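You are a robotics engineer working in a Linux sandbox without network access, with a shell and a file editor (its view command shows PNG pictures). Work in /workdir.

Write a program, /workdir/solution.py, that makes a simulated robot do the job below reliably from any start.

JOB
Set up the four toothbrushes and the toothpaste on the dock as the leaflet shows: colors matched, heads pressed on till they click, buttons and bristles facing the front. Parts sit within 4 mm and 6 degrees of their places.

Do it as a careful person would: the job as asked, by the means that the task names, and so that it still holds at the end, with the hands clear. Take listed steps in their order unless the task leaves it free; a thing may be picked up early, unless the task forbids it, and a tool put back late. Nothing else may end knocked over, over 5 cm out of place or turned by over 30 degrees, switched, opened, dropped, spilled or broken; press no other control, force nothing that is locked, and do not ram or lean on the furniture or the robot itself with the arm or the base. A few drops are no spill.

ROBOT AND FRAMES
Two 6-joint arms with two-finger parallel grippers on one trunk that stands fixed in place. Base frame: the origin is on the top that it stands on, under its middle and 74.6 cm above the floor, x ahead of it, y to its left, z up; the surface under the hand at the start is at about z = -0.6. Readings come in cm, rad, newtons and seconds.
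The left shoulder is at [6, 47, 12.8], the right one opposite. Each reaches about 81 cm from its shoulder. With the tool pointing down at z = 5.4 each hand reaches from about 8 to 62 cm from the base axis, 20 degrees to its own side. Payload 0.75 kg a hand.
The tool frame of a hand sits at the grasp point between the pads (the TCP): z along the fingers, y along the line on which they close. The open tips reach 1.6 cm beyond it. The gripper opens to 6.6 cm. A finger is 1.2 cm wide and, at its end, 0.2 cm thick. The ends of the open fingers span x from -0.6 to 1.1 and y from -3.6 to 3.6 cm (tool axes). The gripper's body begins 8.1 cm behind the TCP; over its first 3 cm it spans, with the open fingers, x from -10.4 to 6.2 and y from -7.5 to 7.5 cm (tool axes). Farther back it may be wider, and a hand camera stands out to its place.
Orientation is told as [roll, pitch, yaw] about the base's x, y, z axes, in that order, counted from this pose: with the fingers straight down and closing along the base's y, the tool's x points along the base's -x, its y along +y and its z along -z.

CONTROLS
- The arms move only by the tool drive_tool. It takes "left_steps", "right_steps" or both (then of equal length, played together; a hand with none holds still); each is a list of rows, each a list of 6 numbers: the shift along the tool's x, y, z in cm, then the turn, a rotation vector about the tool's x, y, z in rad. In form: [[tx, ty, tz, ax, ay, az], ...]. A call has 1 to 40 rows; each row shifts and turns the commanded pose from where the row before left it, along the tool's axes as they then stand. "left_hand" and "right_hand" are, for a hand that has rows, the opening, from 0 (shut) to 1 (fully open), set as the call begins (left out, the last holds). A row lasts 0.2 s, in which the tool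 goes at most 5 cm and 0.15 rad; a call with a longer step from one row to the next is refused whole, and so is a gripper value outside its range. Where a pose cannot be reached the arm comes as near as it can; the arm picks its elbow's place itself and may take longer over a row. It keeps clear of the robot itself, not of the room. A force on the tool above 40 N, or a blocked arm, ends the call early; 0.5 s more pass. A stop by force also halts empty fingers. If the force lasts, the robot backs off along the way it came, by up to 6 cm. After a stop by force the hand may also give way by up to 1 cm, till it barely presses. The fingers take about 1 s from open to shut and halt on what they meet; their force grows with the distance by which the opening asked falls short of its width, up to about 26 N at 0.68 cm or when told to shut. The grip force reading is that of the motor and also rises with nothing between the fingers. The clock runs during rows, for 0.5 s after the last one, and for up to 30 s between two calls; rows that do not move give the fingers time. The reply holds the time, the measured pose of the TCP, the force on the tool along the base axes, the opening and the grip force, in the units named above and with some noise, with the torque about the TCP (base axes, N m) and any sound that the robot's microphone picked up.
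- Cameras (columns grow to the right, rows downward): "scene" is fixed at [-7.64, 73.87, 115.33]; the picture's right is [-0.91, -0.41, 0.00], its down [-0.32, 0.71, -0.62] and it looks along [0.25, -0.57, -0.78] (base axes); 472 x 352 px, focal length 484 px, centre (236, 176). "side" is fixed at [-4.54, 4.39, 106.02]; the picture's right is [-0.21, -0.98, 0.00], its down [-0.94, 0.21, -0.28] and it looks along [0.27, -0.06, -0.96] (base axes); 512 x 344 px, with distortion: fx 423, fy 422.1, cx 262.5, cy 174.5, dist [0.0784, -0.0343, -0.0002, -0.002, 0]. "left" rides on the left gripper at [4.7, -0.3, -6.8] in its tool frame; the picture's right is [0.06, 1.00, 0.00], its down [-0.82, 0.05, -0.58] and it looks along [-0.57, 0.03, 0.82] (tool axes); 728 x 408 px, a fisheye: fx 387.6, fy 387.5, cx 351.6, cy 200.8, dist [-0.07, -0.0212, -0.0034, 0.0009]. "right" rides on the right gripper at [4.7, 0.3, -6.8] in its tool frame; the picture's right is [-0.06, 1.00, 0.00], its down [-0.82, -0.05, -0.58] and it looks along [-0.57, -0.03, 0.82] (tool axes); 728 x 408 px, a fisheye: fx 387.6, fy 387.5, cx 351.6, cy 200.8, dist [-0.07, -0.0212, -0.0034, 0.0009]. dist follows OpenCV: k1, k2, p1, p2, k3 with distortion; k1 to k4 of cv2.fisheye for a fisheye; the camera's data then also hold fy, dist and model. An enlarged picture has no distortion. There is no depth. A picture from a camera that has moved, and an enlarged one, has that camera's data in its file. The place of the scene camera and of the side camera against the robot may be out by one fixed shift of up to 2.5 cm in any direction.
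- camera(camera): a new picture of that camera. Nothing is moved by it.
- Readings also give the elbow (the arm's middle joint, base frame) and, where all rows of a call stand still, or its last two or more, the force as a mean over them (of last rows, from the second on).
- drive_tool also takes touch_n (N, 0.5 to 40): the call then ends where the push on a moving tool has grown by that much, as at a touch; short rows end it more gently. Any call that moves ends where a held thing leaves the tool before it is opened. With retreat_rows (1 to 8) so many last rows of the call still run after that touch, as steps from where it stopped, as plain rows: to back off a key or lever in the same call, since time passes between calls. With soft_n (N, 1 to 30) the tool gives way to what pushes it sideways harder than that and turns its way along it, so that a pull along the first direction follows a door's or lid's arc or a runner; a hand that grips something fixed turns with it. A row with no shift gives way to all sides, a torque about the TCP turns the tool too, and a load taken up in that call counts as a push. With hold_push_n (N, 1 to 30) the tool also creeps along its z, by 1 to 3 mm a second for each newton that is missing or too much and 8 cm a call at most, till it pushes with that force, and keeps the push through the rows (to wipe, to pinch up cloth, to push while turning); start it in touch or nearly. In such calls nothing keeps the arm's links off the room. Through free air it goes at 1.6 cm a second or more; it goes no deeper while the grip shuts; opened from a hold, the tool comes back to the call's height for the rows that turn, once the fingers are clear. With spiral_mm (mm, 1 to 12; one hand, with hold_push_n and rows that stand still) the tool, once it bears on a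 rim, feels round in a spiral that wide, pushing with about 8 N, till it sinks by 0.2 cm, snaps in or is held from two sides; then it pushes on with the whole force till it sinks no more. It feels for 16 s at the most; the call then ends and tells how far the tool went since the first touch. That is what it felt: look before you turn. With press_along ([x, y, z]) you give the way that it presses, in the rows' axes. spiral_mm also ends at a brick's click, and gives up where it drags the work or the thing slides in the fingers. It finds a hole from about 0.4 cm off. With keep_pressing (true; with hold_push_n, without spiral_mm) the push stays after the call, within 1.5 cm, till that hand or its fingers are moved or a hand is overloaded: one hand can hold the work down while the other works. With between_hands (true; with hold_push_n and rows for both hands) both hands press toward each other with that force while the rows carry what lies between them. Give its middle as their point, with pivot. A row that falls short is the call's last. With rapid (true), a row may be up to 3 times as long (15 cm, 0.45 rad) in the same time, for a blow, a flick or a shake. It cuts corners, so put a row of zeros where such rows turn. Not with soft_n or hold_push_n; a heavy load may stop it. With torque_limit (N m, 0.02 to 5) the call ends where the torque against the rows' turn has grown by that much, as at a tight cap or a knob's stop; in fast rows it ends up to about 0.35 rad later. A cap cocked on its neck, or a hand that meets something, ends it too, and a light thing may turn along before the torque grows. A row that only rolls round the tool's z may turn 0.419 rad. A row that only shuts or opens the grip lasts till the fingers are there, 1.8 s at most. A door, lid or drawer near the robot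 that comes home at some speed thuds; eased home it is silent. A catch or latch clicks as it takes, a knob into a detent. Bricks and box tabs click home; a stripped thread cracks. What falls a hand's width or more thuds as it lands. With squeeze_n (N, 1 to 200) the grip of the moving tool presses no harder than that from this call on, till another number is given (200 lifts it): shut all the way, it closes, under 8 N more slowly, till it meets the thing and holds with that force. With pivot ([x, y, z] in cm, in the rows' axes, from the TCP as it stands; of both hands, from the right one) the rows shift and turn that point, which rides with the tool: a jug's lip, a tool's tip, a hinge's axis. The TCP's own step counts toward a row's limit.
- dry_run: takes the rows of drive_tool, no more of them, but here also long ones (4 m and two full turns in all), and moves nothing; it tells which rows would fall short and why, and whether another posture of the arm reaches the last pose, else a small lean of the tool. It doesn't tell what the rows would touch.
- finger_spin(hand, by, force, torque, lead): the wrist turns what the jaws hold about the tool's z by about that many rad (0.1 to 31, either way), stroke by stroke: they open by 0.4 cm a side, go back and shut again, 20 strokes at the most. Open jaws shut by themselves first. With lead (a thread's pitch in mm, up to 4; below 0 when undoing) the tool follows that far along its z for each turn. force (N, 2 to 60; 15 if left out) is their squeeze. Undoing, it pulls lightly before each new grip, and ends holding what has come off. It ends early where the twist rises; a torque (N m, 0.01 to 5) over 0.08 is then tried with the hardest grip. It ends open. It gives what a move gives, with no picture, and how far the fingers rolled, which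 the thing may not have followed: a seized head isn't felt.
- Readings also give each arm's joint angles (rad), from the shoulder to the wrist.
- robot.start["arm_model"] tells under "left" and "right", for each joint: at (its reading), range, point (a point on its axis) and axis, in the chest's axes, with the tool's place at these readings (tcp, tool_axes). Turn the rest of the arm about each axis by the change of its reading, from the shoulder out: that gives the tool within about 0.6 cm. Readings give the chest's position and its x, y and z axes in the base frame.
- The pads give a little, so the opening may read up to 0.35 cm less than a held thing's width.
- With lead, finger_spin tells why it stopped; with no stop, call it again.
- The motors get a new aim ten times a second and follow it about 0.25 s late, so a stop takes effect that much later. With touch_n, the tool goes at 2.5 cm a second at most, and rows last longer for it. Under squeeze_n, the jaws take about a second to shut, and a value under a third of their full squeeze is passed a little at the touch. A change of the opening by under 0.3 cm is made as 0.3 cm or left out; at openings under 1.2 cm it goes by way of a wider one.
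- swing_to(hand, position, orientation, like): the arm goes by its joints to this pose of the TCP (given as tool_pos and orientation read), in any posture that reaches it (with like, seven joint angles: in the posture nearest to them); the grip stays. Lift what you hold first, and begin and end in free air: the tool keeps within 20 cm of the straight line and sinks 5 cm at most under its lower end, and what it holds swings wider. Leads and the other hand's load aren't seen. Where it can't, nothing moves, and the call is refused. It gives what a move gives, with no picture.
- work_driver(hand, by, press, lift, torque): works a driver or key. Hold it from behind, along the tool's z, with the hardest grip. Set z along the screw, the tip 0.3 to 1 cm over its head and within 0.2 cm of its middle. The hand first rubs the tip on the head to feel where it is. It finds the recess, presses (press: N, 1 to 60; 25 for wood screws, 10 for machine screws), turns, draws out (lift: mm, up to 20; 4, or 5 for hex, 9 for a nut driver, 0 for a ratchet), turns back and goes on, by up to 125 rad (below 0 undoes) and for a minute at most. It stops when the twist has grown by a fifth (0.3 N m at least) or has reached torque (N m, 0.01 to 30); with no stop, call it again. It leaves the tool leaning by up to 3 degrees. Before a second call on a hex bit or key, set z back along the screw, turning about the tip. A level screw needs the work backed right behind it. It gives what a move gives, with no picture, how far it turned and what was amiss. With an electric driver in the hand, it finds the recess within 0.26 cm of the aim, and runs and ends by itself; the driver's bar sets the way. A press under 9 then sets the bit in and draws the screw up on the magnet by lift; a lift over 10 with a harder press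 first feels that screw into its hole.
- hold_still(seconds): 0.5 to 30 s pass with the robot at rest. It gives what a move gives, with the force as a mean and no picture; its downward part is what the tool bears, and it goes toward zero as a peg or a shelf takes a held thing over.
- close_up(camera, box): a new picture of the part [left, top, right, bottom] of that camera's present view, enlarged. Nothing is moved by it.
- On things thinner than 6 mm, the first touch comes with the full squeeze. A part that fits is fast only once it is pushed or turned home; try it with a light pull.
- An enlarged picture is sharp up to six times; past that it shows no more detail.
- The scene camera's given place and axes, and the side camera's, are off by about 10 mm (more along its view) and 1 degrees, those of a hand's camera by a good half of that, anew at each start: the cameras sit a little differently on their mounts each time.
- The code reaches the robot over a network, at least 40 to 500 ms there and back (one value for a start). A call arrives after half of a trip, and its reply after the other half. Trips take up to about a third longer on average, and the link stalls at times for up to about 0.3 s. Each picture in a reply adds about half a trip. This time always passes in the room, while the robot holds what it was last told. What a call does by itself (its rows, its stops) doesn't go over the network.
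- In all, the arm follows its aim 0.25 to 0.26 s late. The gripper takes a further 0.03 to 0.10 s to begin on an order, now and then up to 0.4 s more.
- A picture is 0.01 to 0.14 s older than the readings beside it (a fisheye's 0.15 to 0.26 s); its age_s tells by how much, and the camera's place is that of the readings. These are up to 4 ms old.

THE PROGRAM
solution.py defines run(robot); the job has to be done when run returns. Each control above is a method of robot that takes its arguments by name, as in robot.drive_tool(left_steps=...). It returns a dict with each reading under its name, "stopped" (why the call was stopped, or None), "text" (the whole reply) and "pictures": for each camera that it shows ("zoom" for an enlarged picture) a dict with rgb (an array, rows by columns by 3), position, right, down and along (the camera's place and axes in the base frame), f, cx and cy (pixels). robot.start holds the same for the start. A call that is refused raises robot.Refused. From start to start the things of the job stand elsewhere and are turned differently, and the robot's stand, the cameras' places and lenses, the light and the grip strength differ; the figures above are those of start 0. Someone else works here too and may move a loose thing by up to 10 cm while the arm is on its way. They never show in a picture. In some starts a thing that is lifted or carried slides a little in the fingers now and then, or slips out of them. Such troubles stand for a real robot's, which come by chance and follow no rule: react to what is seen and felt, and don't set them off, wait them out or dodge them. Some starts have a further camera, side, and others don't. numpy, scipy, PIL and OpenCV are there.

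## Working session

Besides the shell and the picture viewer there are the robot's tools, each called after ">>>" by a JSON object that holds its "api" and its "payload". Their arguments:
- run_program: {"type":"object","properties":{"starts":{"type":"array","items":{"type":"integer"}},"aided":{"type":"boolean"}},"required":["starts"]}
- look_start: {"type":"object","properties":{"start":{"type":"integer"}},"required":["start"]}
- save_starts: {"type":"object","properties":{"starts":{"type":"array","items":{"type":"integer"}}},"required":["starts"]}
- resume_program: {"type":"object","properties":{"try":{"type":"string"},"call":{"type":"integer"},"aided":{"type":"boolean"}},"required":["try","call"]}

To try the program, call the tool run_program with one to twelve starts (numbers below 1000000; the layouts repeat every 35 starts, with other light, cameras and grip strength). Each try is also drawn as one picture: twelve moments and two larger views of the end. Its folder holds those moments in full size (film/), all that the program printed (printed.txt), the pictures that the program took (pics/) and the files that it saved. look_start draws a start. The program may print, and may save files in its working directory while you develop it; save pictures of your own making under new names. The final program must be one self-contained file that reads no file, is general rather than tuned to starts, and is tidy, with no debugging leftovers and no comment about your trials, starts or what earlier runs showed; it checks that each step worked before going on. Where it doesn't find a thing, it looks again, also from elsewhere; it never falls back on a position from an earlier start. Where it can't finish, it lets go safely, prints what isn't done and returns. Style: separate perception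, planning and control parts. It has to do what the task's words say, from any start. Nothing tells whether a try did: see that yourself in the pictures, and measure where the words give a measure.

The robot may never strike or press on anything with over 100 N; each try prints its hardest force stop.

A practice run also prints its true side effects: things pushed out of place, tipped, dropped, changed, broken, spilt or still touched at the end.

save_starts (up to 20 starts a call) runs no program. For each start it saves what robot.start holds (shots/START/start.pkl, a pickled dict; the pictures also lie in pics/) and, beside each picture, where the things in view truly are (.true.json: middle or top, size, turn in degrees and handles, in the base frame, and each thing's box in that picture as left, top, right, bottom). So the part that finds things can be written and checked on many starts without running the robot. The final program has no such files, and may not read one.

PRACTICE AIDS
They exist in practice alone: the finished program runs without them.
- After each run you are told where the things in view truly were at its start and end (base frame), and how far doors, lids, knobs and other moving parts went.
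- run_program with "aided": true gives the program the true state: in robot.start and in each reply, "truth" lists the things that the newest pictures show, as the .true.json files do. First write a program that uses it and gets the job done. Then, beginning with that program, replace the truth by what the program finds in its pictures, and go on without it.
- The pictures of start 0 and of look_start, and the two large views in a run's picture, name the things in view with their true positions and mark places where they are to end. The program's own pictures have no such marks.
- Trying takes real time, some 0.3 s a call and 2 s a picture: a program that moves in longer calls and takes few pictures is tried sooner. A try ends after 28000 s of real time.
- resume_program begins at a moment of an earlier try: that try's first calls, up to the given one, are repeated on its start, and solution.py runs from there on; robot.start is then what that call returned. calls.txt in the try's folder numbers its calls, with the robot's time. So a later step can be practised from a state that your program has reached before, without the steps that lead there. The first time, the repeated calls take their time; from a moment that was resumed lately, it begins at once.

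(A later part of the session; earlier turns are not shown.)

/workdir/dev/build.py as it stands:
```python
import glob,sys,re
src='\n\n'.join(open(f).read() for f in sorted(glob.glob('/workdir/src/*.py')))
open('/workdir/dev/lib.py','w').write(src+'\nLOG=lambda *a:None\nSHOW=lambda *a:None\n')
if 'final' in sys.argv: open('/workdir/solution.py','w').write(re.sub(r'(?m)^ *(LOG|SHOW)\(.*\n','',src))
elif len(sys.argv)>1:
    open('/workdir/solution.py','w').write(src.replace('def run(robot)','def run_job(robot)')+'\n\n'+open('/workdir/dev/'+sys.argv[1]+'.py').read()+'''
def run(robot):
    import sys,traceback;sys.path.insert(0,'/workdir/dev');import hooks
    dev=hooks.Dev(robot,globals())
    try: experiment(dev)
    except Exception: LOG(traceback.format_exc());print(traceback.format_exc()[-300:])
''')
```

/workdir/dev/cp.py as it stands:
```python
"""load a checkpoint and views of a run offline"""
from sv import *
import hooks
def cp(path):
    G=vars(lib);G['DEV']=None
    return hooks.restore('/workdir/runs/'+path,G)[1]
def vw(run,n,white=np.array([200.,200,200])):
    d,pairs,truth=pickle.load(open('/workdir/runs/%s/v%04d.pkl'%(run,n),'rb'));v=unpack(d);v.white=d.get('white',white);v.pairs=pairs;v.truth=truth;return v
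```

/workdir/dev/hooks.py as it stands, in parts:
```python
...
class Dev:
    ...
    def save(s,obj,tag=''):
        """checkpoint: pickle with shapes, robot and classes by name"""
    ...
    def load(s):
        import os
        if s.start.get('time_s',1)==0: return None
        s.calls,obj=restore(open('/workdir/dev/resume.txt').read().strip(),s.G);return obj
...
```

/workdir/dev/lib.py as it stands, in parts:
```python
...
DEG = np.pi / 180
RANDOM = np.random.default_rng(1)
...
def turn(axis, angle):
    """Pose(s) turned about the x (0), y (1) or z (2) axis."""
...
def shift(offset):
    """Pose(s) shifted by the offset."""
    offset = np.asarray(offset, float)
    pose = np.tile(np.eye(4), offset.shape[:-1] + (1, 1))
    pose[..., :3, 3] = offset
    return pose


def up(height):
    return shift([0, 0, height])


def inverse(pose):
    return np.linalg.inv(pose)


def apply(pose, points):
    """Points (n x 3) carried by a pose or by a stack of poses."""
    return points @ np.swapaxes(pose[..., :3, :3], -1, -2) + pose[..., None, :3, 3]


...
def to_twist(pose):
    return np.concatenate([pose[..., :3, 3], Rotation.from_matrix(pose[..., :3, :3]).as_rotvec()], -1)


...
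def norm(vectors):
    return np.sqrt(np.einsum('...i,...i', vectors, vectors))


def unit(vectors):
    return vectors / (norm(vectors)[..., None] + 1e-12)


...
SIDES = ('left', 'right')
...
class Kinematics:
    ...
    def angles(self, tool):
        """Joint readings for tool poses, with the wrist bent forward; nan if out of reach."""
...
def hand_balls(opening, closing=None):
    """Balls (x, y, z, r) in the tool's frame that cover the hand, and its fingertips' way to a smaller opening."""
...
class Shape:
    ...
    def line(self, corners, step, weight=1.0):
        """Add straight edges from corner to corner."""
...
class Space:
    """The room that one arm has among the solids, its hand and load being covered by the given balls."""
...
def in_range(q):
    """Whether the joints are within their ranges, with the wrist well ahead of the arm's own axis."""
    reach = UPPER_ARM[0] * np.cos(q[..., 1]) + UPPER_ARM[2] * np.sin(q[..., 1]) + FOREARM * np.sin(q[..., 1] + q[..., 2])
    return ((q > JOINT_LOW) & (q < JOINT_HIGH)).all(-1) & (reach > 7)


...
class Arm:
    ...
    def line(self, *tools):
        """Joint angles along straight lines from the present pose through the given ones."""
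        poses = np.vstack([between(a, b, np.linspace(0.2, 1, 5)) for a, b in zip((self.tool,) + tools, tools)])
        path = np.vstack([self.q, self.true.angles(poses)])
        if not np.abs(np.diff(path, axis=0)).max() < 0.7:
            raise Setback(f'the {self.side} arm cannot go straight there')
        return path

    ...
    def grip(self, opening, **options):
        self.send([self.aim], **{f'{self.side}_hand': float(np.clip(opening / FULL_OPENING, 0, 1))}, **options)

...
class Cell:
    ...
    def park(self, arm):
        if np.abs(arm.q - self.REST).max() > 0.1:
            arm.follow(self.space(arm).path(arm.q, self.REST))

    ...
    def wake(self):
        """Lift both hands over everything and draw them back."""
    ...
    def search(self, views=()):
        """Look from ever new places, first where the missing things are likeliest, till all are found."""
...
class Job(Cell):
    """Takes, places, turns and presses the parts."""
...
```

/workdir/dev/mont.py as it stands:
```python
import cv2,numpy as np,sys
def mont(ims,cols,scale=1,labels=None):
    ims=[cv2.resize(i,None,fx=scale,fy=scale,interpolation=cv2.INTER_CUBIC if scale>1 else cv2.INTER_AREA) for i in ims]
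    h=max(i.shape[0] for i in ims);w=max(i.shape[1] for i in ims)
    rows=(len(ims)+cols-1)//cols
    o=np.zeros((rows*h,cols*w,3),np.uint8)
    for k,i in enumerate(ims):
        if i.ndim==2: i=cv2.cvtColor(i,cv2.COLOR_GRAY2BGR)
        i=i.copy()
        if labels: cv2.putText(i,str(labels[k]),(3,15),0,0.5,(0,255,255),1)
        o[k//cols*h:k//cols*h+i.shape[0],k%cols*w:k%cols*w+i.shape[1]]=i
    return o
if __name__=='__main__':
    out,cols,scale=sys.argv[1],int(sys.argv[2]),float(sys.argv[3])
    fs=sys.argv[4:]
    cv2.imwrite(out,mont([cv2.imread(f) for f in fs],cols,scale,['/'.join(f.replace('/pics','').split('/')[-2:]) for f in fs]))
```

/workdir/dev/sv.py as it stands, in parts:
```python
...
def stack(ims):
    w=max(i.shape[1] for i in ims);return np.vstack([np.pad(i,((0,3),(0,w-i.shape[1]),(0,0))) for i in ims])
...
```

```bash
cd /workdir && cat > dev/e_dry.py <<'E'
def experiment(robot):
    import pickle
    c=Job(robot);c.wake();out=[]
    for arm in c.arms.values(): c.park(arm)
    c.arms['right'].grip(2.3)
    for arm in c.arms.values():
        n=0
        while n<300:
            a=RANDOM.uniform(-1.7,1.7);r=np.linspace(20,8,25)
            p=arm.nominal.base[:3,3]*[1,1,0]+np.c_[r*np.cos(a),r*np.sin(a),0*r+RANDOM.choice([1,1,1.5,3,5,7,9,11,13])]
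            tool=shift(p)@turn(2,RANDOM.uniform(-np.pi,np.pi))@turn(0,RANDOM.choice([0,0,-.3,.3]))@turn(1,np.pi/2+RANDOM.uniform(30,135)*DEG)
            q=arm.nominal.angles(tool);ok=in_range(q)
            if not ok[:14].all(): continue
            k=int(np.argmin(np.r_[ok,False]));q=q[:k]
            high=arm.nominal.angles(up(25)@tool[0])
            if not in_range(high): high=np.r_[q[0,0],-.5,1.7,q[0,3:]]
            path=np.vstack([np.linspace(arm.nominal.angles(arm.aim),high,9),np.linspace(high,q[0],8)[1:],q[1:]])
            poses=arm.nominal.tool(path);rows=to_twist(inverse(poses[:-1])@poses[1:]).round(6);n+=1
            try: t=robot.robot.dry_run(**{arm.side+'_steps':rows.tolist()})['text']
            except Exception as e: t='EXC '+str(e)
            out.append((arm.side,path[1:],inverse(shift(arm.nominal.base[:3,3]*[1,1,0]))@poses[1:],t))
    pickle.dump(out,open('dry.pkl','wb'));DEV.save(c)
E
python3 dev/build.py e_dry
```

```text
(no output)
```

>>> {"api": "run_program", "payload": {"starts": [0], "aided": true}}

```text
start 0: the program ran to its end; ended at 192 s after 609 calls; force stops 0; side effects: none; picture: runs/038_start0/film.png
truly, at the start (base frame, cm): charging dock middle [31.5, 2.5, 1.5], turned -102.0 degrees; toothbrush handle middle [16.7, 20.8, 6.9], turned -98.0 degrees; marker ring middle [29.2, -30.6, 1.2], turned -90.0 degrees; head cover middle [43.3, -22.2, 3.6], turned 163.0 degrees; toothbrush handle middle [25.1, 27.3, 6.9], turned -61.0 degrees; marker ring middle [29.1, -19.6, 1.2], turned -90.0 degrees; head cover middle [30.1, -45.7, 3.6], turned -96.0 degrees; toothbrush handle middle [38.7, 41.4, 6.9], turned -101.0 degrees; marker ring middle [29.2, -36.1, 1.2], turned -90.0 degrees; head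 cover middle [7.4, -30.9, 3.6], turned -145.0 degrees; toothbrush handle middle [25.4, 33.6, 6.9], turned -94.0 degrees; marker ring middle [29.2, -25.1, 1.2], turned -90.0 degrees; head cover middle [17.6, -5.9, 3.6], turned 34.0 degrees; toothpaste dispenser middle [36.5, 28.1, 6.5], turned -177.0 degrees; brush head middle [21.8, -24.8, 0.7], turned -77.0 degrees; brush head middle [23.7, -36.2, 4.0], turned -90.0 degrees
truly, at the end (base frame, cm): charging dock middle [31.5, 2.5, 1.5], turned -102.0 degrees; toothbrush handle middle [16.7, 20.8, 6.9], turned -98.0 degrees; marker ring middle [29.2, -30.6, 1.2], turned -90.0 degrees; head cover middle [43.3, -22.2, 3.6], turned 163.0 degrees; toothbrush handle middle [25.1, 27.3, 6.9], turned -61.0 degrees; marker ring middle [29.1, -19.6, 1.2], turned -90.0 degrees; head cover middle [30.1, -45.7, 3.6], turned -96.0 degrees; toothbrush handle middle [38.7, 41.4, 6.9], turned -101.0 degrees; marker ring middle [29.2, -36.1, 1.2], turned -90.0 degrees; head cover middle [7.4, -30.9, 3.6], turned -145.0 degrees; toothbrush handle middle [25.4, 33.6, 6.9], turned -94.0 degrees; marker ring middle [29.2, -25.1, 1.2], turned -90.0 degrees; head cover middle [17.6, -5.9, 3.6], turned 34.0 degrees; toothpaste dispenser middle [36.5, 28.1, 6.5], turned -177.0 degrees; brush head middle [21.8, -24.8, 0.7], turned -77.0 degrees; brush head middle [23.7, -36.2, 4.0], turned -90.0 degrees
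```

```bash
cd /workdir && cat > /tmp/f.py <<'E'
import sys; sys.path.insert(0,'/workdir/dev')
from cp import *
import re,collections
from scipy.optimize import least_squares
o=pickle.load(open('/workdir/runs/038_start0/dry.pkl','rb'))
B=[];OK=[];why=collections.Counter()
for s,q,T,t in o:
    m=re.search(r'\(row (\d+): (.*?); short by ([\d.]+)',t)
    if not m: OK.append(T[-1]);why[t[:30]]+=1;continue
    k=int(m[1])-1;why[m[2],k>14]+=1
    if k>14 and 'body' in m[2]:
        P=T[k].copy();P[:2,3]+=unit(P[:2,3])*float(m[3]);B.append((s,P,q[k],float(m[3])))
print(why)
S=lib.Space.SHY
def free(T,S=S,z0=4):
    p=apply(T,S[:,:3]);return np.hypot(norm(p[...,:2]),np.maximum(p[...,2]-z0,0))-S[:,3]
T=np.array([b[1] for b in B]);side=np.array([b[0] for b in B]);f=free(T)
print(np.percentile([b[3] for b in B],[0,25,50,75,100]))
for s in SIDES:
    for k in range(5):
        m=(side==s)&(f.argmin(1)==k)
        if m.any(): print(s,k,m.sum(),np.percentile(f.min(1)[m],[0,10,50,90,100]).round(2))
pickle.dump((T,side,np.array([b[2] for b in B]),np.array(OK)),open('/tmp/B.pkl','wb'))
E
python3 /tmp/f.py
```

```text
Counter({("the arm would meet the robot's body", True): 530, 'every row is in reach': 55, ("the arm would meet the robot's body", False): 15})
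[0.3 0.4 0.5 0.6 0.8]
left 0 93 [-2.45 -1.34 -0.47  0.38  1.89]
left 1 103 [-2.51 -1.27 -0.29  0.73  1.93]
left 2 42 [-4.24 -2.78 -1.27  0.86  2.02]
left 3 17 [-1.54 -1.06 -0.21  0.59  1.07]
left 4 20 [-1.28 -0.89  0.14  2.23  2.44]
right 0 102 [-3.85 -2.59 -0.93  0.77  1.72]
right 1 84 [-2.78 -2.22 -1.13  0.63  1.65]
right 2 39 [-4.97 -3.79 -1.49 -0.03  1.36]
right 3 12 [-1.29 -1.22 -0.31  1.33  3.52]
right 4 18 [-1.98 -1.3  -0.12  1.46  2.15]
```

```bash
cd /workdir && cat > /tmp/f2.py <<'E'
import sys; sys.path.insert(0,'/workdir/dev')
from cp import *
T,side,Q,OK=pickle.load(open('/tmp/B.pkl','rb'))
ims=[];k=18
im=np.zeros((30*k,30*k,3),np.uint8)
P=[]
for t,s in zip(T,side):
    b=hand_balls(6.6 if s=='left' else 2.3);p=apply(t,b[:,:3]);P.append(np.c_[p,b[:,3],b[:,2]])
P=np.vstack(P)
col=lambda z:(0,255,0) if z>-0.5 else (0,255,255) if z>-7.5 else (0,0,255) if z>-13 else (255,100,0)
for p in P[np.argsort(P[:,4])]: cv2.circle(im,(int(norm(p[:2])*k),int((28-p[2])*k)),int(p[3]*k),col(p[4]),1)
for g in range(0,30,5): cv2.line(im,(g*k,0),(g*k,999),(255,255,255));cv2.line(im,(0,(28-g)*k),(999,(28-g)*k),(255,255,255))
ims.append(im)
for lo,hi in((-2,1),(1,3),(3,6),(6,10),(10,16)):
    im=np.zeros((30*k,30*k,3),np.uint8)
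    for p in P[np.argsort(P[:,4])]:
        if lo<p[2]<hi: cv2.circle(im,(int((15-p[1])*k),int((20-p[0])*k)),int(p[3]*k),col(p[4]),1)
    for g in(5,10): cv2.circle(im,(15*k,20*k),g*k,(255,255,255))
    ims.append(im)
from mont import mont
cv2.imwrite('view/m.png',mont(ims,3,0.85))
E
python3 /tmp/f2.py
```

```text
(no output)
```

View /workdir/view/m.png

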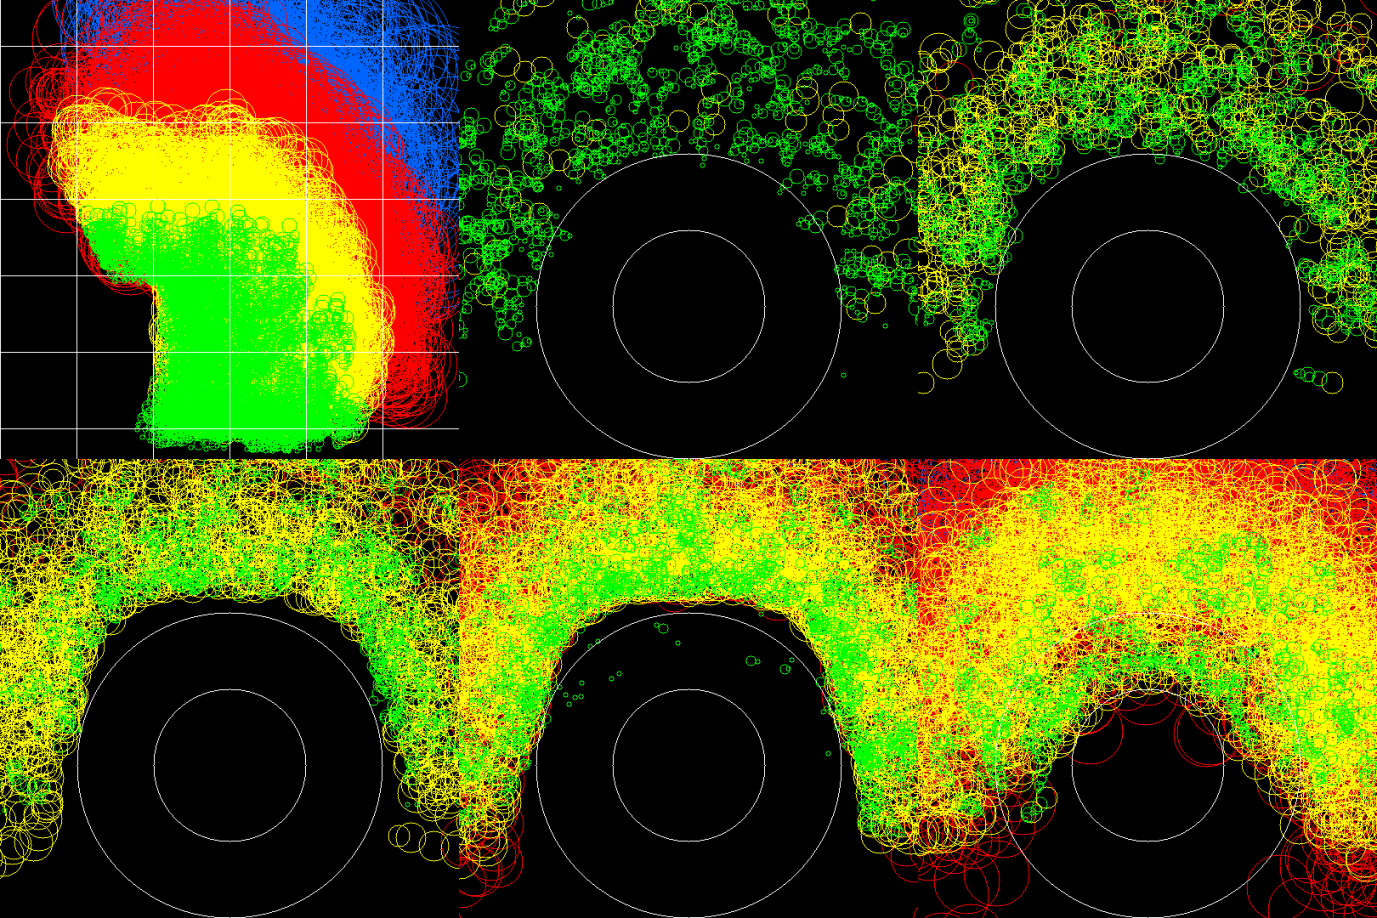

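```bash
cd /workdir && sed -n 1,145p src/10*.py | grep -n -A42 "def box" | head -120; grep -n -A26 "def distance" src/10*.py; grep -n "ARM_BASE\|TRUNK" src/*.py
```

```text
28:    def box(self, low, high):
29-        self.boxes = np.concatenate([self.boxes, [[low, high]]])
30-        return self
31-
32-    def loop(self, points, weight=1.0):
33-        """Add a smooth closed edge through the points."""
34-        tangents = unit(np.roll(points, -1, 0) - np.roll(points, 1, 0))
35-        self.marks = np.vstack([self.marks, np.c_[points, tangents, np.full(len(points), weight)]])
36-        return self
37-
38-    def rim(self, z, r, count, weight=1.0, at=(0, 0)):
39-        angles = (np.arange(count) + 0.5) * 2 * np.pi / count
40-        return self.loop(np.c_[at[0] + r * np.cos(angles), at[1] + r * np.sin(angles), np.full(count, z)], weight)
41-
42-    def line(self, corners, step, weight=1.0):
43-        """Add straight edges from corner to corner."""
44-        corners = np.array(corners, float)
45-        for a, b in zip(corners, corners[1:]):
46-            count = max(1, round(norm(b - a) / step))
47-            for share in (np.arange(count) + 0.5) / count:
48-                self.marks = np.vstack([self.marks, [*(a + share * (b - a)), *unit(b - a), weight]])
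49-        return self
50-
51-    def mount(self, other, height):
52-        """Add another shape, standing on this one's axis."""
53-        self.cones = np.vstack([self.cones, other.cones + [0, 0, height, 0, height, 0]])
54-        self.boxes = np.vstack([self.boxes, other.boxes + [0, 0, height]])
55-        self.flanks = np.vstack([self.flanks, other.flanks + [0, 0, height, 0, 0, 0]])
56-        self.marks = np.vstack([self.marks, other.marks + [0, 0, height, 0, 0, 0, 0]])
57-        return self
58-
59-    def probe(self, middles, inner, outer, way=(1, 0, 0)):
60-        """Add probes across the thing."""
61-        reach = np.outer([inner, -inner, outer, -outer], way)
62-        self.probes = np.concatenate([self.probes, np.array(middles, float)[:, None] + reach])
63-        return self
64-
65-    @cached_property
66-    def bounds(self):
67-        x, y, z0, r0, z1, r1 = self.cones.T
68-        r = np.maximum(r0, r1)
69-        corners = np.vstack([np.c_[x - r, y - r, z0], np.c_[x + r, y + r, z1], self.boxes.reshape(-1, 3)])
70-        return np.array([corners.min(0), corners.max(0)])
95:    def distance(self, points, far):
96-        """Distance of points from the solids, up to `far`."""
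97-        near = ((points > self.bounds[0] - far) & (points < self.bounds[1] + far)).all(-1)
98-        p = points[near][:, None]
99-        x, y, z0, r0, z1, r1 = self.cones.T
100-        z = np.clip(p[..., 2], z0, z1)
101-        outward = np.hypot(p[..., 0] - x, p[..., 1] - y) - r0 - (r1 - r0) * (z - z0) / (z1 - z0)
102-        result = np.full(points.shape[:-1], float(far))
103-        result[near] = np.hstack([np.hypot(np.maximum(outward, 0), p[..., 2] - z),
104-                                  norm(p - np.clip(p, self.boxes[:, 0], self.boxes[:, 1]))]).min(1, initial=far)
105-        return result
106-
107-    def edges(self, eye):
108-        """All edge samples (point, tangent, weight) for an eye in the shape's frame, hidden or not."""
109-        x, y, z, r, slope, weight = self.flanks.T
110-        toward = np.arctan2(eye[1] - y, eye[0] - x)
111-        cosine = (r + slope * (eye[2] - z)) / (np.hypot(eye[0] - x, eye[1] - y) + 1e-9)
112-        samples = [self.marks]
113-        for side in (1, -1):
114-            angle = toward + side * np.arccos(np.clip(cosine, -1, 1))
115-            c, s = np.cos(angle), np.sin(angle)
116-            samples.append(np.stack([x + r * c, y + r * s, z, slope * c, slope * s, np.ones_like(z),
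117-                                     weight * (np.abs(cosine) < 0.95)], 1))
118-        return np.vstack(samples)
119-
120-    def outline(self, eye):
121-        """The edge samples that the shape itself does not hide, weighted by how long they look."""
src/15_models.py:114:TRUNK = Shape('trunk').lathe([(0, 6.3), (5, 6.3), (14, 4), (100, 3)], 999)
src/15_models.py:115:ARM_BASE = Shape('arm base').box([-22, -10.2, 0], [10.2, 10.2, 1.2]).lathe([(1, 9), (2.5, 6.5), (17, 6)], 999)
src/15_models.py:116:ARM_BASE.box([-19, -5, 0], [0, 5, 6])
src/15_models.py:208:        return things + [(TRUNK, np.eye(4))] + [(ARM_BASE, pose) for pose in self.bases.values()]
src/37_detect.py:29:        if shape not in (TRUNK, ARM_BASE) and (apply(view.back, corners)[:, 2] > 0).any():
```

```bash
cd /workdir && cat > /tmp/f3.py <<'E'
import sys; sys.path.insert(0,'/workdir/dev')
from cp import *
from scipy.optimize import least_squares
T,side,Q,OK=pickle.load(open('/tmp/B.pkl','rb'))
Bs={s:hand_balls(6.6 if s=='left' else 2.3) for s in SIDES}
P=np.array([apply(t,Bs[s][:,:3]) for t,s in zip(T,side)]);R=Bs['left'][:,3];Z=Bs['left'][:,2]
P[...,1]=abs(P[...,1])
def parts(v):
    x0,y0,r0,x1,y1,r1,h,rt=v
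    d=np.minimum.reduce([np.hypot(P[...,0]-x0,np.maximum(P[...,1]-y0,0))-r0,np.hypot(P[...,0]-x1,P[...,1]-y1)-r1])
    dz=P[...,2]-h
    a=np.hypot(np.maximum(d,0),np.maximum(dz,0))+np.minimum(np.maximum(d,dz),0)
    b=np.hypot(np.maximum(norm(P[...,:2])-rt,0),np.maximum(P[...,2]-15,0))
    return np.stack([a,b],-1)-R[:,None]
r=least_squares(lambda v:parts(v).min((1,2)),[6,3.5,5,-3,0,11,9,4.5],loss='cauchy',f_scale=.2)
print(r.x.round(2));F=parts(r.x);f=F.min((1,2));k=F.min(2).argmin(1);w=F.min(1).argmin(1)
print(np.percentile(f,[0,2,10,50,80,90,98,100]).round(2))
for z in np.unique(Z):
    m=(Z[k]==z)
    if m.any(): print(z,m.sum(),np.percentile(f[m],[0,10,50,90,100]).round(2))
for i in np.argsort(-f)[:36:2]: print(side[i],f[i].round(2),w[i],Bs['left'][k[i]],P[i,k[i]].round(1),Q[i].round(2))
E
python3 /tmp/f3.py
```

```text
[ 4.2   2.75  6.62 -1.85  3.34  7.71  9.27  5.61]
[-2.27 -1.41 -0.53 -0.02  0.24  0.36  0.68  2.39]
-11.3 5 [-0.34 -0.23 -0.07  1.53  2.39]
-10.9 26 [-2.2  -1.44 -0.47  0.07  1.34]
-9.0 1 [-0.1 -0.1 -0.1 -0.1 -0.1]
-8.9 87 [-1.68 -0.33 -0.02  0.42  0.98]
-8.2 22 [-0.76 -0.34 -0.14  0.31  1.41]
-6.7 6 [-0.22 -0.17 -0.11  0.09  0.11]
-4.5 126 [-0.8  -0.26 -0.05  0.27  0.53]
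-2.5 79 [-0.82 -0.58 -0.07  0.22  0.56]
-1.0 34 [-0.72 -0.42 -0.05  0.17  0.28]
0.1 16 [-0.05 -0.02  0.11  0.2   0.31]
0.9 43 [-1.04 -0.44  0.05  0.53  0.87]
1.42 85 [-2.27 -1.11  0.17  0.48  0.87]
right 2.39 1 [ -6.3   0.  -11.3   3. ] [10.1  3.3 17.1] [-0.18 -0.79  2.74 -0.69  1.52 -1.06]
right 1.34 1 [ -9.5   1.  -10.9   2.2] [ 1.9  1.7 18.5] [-1.1  -0.97  2.72 -0.1   1.11 -2.79]
right 0.96 1 [-0.6  6.3 -8.9  1.7] [-0.2  6.1 17.6] [-0.39 -0.86  2.8  -0.67  1.39 -1.2 ]
left 0.87 1 [-0.15 -3.6   0.9   0.35] [ 6.7  1.5 12.7] [ 0.19 -0.13  2.46 -0.29  1.81  2.9 ]
right 0.71 0 [-0.6 -6.3 -8.9  1.7] [ 9.5 10.1  8.3] [-0.9   0.12  2.53 -0.38  1.21  2.89]
left 0.68 1 [ 5.1  0.  -8.2  1.3] [ 7.   2.2 15.9] [ 0.2  -0.81  2.75 -0.66  1.59  1.69]
right 0.65 0 [ 0.6  -3.42  1.42  0.2 ] [11.6  3.3  4.5] [ 0.09 -0.11  2.51 -0.15  1.31  0.38]
left 0.63 0 [ 0.6  -3.42  1.42  0.2 ] [11.6  3.6  4. ] [ 0.52 -0.14  2.51  0.03  1.28  0.05]
right 0.6 0 [-0.15  3.6   0.9   0.35] [10.7  6.5  8.8] [-0.43 -0.15  2.4  -0.01  1.52 -2.63]
left 0.56 0 [0.65 3.6  0.9  0.35] [11.3  4.6  9.9] [-0.8  -0.8   2.76  0.63  1.38 -1.98]
left 0.55 1 [-0.15 -3.6   0.9   0.35] [ 6.4  1.  12.6] [ 0.58 -0.23  2.48 -0.28  1.78  2.87]
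left 0.53 0 [-1.6  -4.95 -4.5   1.3 ] [ 7.  10.7  7.3] [-1.24 -0.41  2.73  0.14  0.76  2.09]
left 0.52 0 [ 0.6  -3.42  1.42  0.2 ] [11.2  4.9  6.3] [ 0.36 -0.02  2.38  0.17  1.47  0.19]
right 0.49 1 [ 0.9 -6.3 -8.9  1.7] [ 1.4  7.7 15.2] [-0.06 -0.66  2.91 -0.99  1.36  2.24]
left 0.47 0 [-1.6  -4.95 -4.5   1.3 ] [12.6  3.4  6.1] [ 0.07 -0.28  2.69 -0.07  0.8   2.61]
left 0.47 0 [0.   3.42 1.42 0.2 ] [11.   5.4  7.1] [ 0.75  0.07  2.35 -0.02  1.56 -2.75]
left 0.45 0 [0.65 3.6  0.9  0.35] [6.8 9.7 9.3] [-1.55 -0.49  2.58  0.19  1.33 -0.61]
left 0.44 0 [ -9.5   1.  -10.9   2.2] [ 5.1 10.  11.8] [ 0.58 -0.28  2.72 -0.01  0.7  -2.4 ]
```

```bash
cd /workdir && cat > /tmp/f3.py <<'E'
import sys; sys.path.insert(0,'/workdir/dev')
from cp import *
import glob
from scipy.optimize import least_squares
T,side,Q,OK=pickle.load(open('/tmp/B.pkl','rb'))
c=cp(sorted(glob.glob('/workdir/runs/037_start0/cp*'))[0][14:])
Bs={s:hand_balls(6.6 if s=='left' else 2.3) for s in SIDES};R=Bs['left'][:,3];Z=Bs['left'][:,2]
def parts(v):
    x0,y0,r0,x1,y1,r1,x2,y2,r2,h,rt,lo,ht=v
    d=np.minimum.reduce([np.hypot(P[...,0]-x,np.maximum(P[...,1]-y,0))-r for x,y,r in((x0,y0,r0),(x1,y1,r1),(x2,y2,r2))])
    dz=np.maximum(P[...,2]-h,lo-P[...,2])
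    a=np.hypot(np.maximum(d,0),np.maximum(dz,0))+np.minimum(np.maximum(d,dz),0)-1
    b=np.hypot(np.maximum(norm(P[...,:2])-rt,0),np.maximum(P[...,2]-ht,0))
    return np.stack([a,b],-1)-R[:,None]
for mode in 'nominal','true':
    if mode=='true':
        T=np.array([inverse(shift(c.arms[s].nominal.base[:3,3]*[1,1,0]))@c.arms[s].nominal.tool(c.arms[s].nominal.angles(shift(c.arms[s].nominal.base[:3,3]*[1,1,0])@t)+c.arms[s].true.offsets) for t,s in zip(T,side)])
        print([c.arms[s].true.offsets for s in SIDES],[(c.arms[s].true.base-c.arms[s].nominal.base)[:3,3] for s in SIDES])
    P=np.array([apply(t,Bs[s][:,:3]) for t,s in zip(T,side)]);P[...,1]=abs(P[...,1])
    r=least_squares(lambda v:parts(v).min((1,2)),[6,3.5,4,1,3,6,-3,0,10,8,5.5,2,15],loss='cauchy',f_scale=.2)
    print(mode,r.cost,r.x.round(2));F=parts(r.x);f=F.min((1,2));k=F.min(2).argmin(1);w=F.min(1).argmin(1)
    print(np.percentile(f,[0,2,10,50,80,90,98,100]).round(2))
    for z in np.unique(Z):
        m=(Z[k]==z)&(w==0)
        if m.any(): print(z,m.sum(),np.percentile(f[m],[0,10,50,90,100]).round(2))
    for i in np.where(w==1)[0][np.argsort(-f[w==1])][::5]: print(side[i],f[i].round(2),w[i],Bs[side[i]][k[i]],P[i,k[i]].round(1),Q[i].round(2))
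E
python3 /tmp/f3.py
```

```text
nominal 8.714313282502939 [ 4.11  2.72  5.82  3.81 -1.55  5.91 -1.85  3.27  6.88  8.54  5.92  4.43 13.47]
[-1.36 -0.69 -0.34  0.    0.22  0.37  0.79  2.87]
-11.3 1 [-0.51 -0.51 -0.51 -0.51 -0.51]
-10.9 10 [-1.28 -0.9  -0.36 -0.05  0.2 ]
-8.9 71 [-0.79 -0.34  0.    0.42  0.59]
-8.2 22 [-0.61 -0.33 -0.11  0.04  0.47]
-6.7 4 [-0.16 -0.11  0.03  0.12  0.15]
-4.5 123 [-0.7  -0.33 -0.1   0.21  0.57]
-2.5 84 [-0.63 -0.33 -0.06  0.16  0.47]
-1.0 35 [-0.26 -0.1   0.06  0.23  0.34]
0.1 18 [-0.17 -0.    0.1   0.23  0.33]
0.9 34 [-0.04  0.02  0.14  0.39  0.72]
1.42 60 [-0.26 -0.02  0.24  0.49  0.8 ]
right 2.87 1 [ -9.5   1.  -10.9   2.2] [ 1.9  1.7 18.5] [-1.1  -0.97  2.72 -0.1   1.11 -2.79]
left 1.51 1 [ 0.9 -6.3 -8.9  1.7] [ 6.6  1.6 16.6] [ 1.01 -0.79  2.84 -0.8   1.38  2.05]
left 0.76 1 [-0.6  -4.15 -1.    0.75] [ 3.5  5.7 14.8] [-1.91 -0.61  2.58  0.37  1.63  1.22]
left 0.49 1 [ -9.5  -1.  -10.9   2.2] [-1.   4.4 16.2] [-1.2  -0.91  2.77  0.23  1.02  2.42]
left 0.23 1 [-0.15 -3.6   0.9   0.35] [ 6.4  1.  12.6] [ 0.58 -0.23  2.48 -0.28  1.78  2.87]
right 0.12 1 [-0.6 -6.3 -8.9  1.7] [ 2.9  7.2 13.7] [-0.46 -0.52  2.8  -0.81  1.27  2.69]
right 0.09 1 [ -9.5   1.  -10.9   2.2] [ 2.1  4.1 15.8] [-1.53 -0.77  2.77 -0.1   0.95 -2.68]
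right 0.01 1 [ 0.8   2.   -1.    0.75] [ 0.8  6.6 13.5] [ 0.61 -0.27  2.59  0.36  1.79 -2.48]
left -0.05 1 [-0.15 -3.6   0.9   0.35] [ 3.5  5.1 12.3] [ 0.91 -0.52  2.52 -0.14  1.68  2.89]
right -0.18 1 [ 1.    2.45 -2.5   1.05] [ 3.5  5.7 13.9] [ 0.21 -0.84  2.68  0.41  1.7  -2.94]
right -0.34 1 [ 0.8  -2.   -1.    0.75] [ 1.5  6.1 13.6] [ 0.4  -0.75  2.64  0.35  1.69  0.07]
left -0.43 1 [0.7 3.8 0.1 0.5] [ 4.3  4.2 12.9] [ 0.6  -0.94  2.61 -0.02  1.48 -1.02]
right -0.52 1 [ -9.5  -1.  -10.9   2.2] [ 4.2  6.3 13.5] [ 1.45 -0.27  2.72 -0.1   0.86  2.81]
left -0.75 1 [ -9.5   1.  -10.9   2.2] [ 6.6  3.4 12.6] [ 0.08 -0.4   2.76  0.44  0.75  2.91]
[array([ 0.   ,  0.007,  0.   , -0.025,  0.005,  0.015]), array([ 0.005,  0.007,  0.003, -0.046,  0.026, -0.024])] [array([ 0.086, -0.042,  0.141]), array([-0.086,  0.042,  0.31 ])]
true 13.293428383080464 [ 4.05  2.55  5.68 -1.9  -2.96  8.42 -2.8  -3.09 12.88  8.55  5.47  4.45 14.39]
[-1.61 -0.84 -0.58 -0.02  0.33  0.55  1.03  2.21]
-11.3 4 [-0.48 -0.45 -0.33 -0.24 -0.24]
-10.9 7 [-1.27 -1.05 -0.64  0.12  0.36]
-8.9 67 [-0.9  -0.49  0.03  0.55  0.99]
-8.2 24 [-0.57 -0.42 -0.03  0.37  0.83]
-6.7 5 [-0.51 -0.35  0.07  0.2   0.25]
-4.5 124 [-0.83 -0.52 -0.07  0.31  0.66]
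-2.5 83 [-0.96 -0.66 -0.07  0.41  0.72]
-1.0 36 [-0.71 -0.38  0.02  0.44  0.59]
0.1 18 [-0.85 -0.6   0.1   0.45  1.05]
0.9 37 [-0.72 -0.53  0.18  0.48  1.4 ]
1.42 56 [-0.69 -0.24  0.09  0.73  1.86]
right 2.21 1 [ 0.9 -6.3 -8.9  1.7] [ 7.7  1.8 17.4] [ 1.57 -0.68  2.85 -0.95  1.49  2.23]
right 1.26 1 [ 0.9 -6.3 -8.9  1.7] [ 5.1  2.3 17.3] [-0.08 -0.41  2.69 -0.57  1.72  2.64]
right 0.87 1 [ 5.1  0.  -8.2  1.3] [ 7.2  1.5 15.4] [ 0.54 -1.01  2.79 -0.54  1.38  1.66]
right 0.65 1 [ -9.5   1.  -10.9   2.2] [ 8.   2.4 13.5] [-0.39 -0.86  2.8  -0.67  1.39 -1.2 ]
left 0.34 1 [-0.15 -3.6   0.9   0.35] [ 3.9  4.8 12.3] [ 0.91 -0.52  2.52 -0.14  1.68  2.89]
right 0.27 1 [ -9.5  -1.  -10.9   2.2] [-3.   3.1 16.9] [-1.68 -0.89  2.76  0.15  1.02  2.62]
left 0.11 1 [0.   3.42 1.42 0.2 ] [ 1.9  5.4 12.2] [ 1.03 -0.2   2.47  0.23  1.79 -2.93]
left -0.04 1 [ 1.    4.6  -2.5   1.05] [ 5.1  4.  14.6] [-0.96 -0.62  2.57  0.12  1.47 -1.37]
left -0.17 1 [-1.    4.6  -2.5   1.05] [ 5.8  2.6 14.1] [-1.19 -0.93  2.67  0.44  1.48 -2.55]
right -0.29 1 [ -9.5   1.  -10.9   2.2] [ 6.2  4.  12.3] [ 0.31 -0.29  2.72  0.02  0.74 -2.77]
left -0.46 1 [ -9.5   1.  -10.9   2.2] [ 6.5  3.2 12.6] [ 0.08 -0.4   2.76  0.44  0.75  2.91]
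right -0.65 1 [ 0.8  -2.   -1.    0.75] [ 2.7  4.9 14.1] [ 0.83 -0.89  2.61  0.15  1.56  0.81]
right -0.75 1 [ 0.8   2.   -1.    0.75] [ 2.3  4.8 14. ] [-0.14 -0.81  2.67  0.38  1.71 -1.84]
left -0.98 1 [ -9.5  -1.  -10.9   2.2] [ 3.5  5.7 13.9] [-0.53 -0.78  2.81  0.32  0.87  2.2 ]
```

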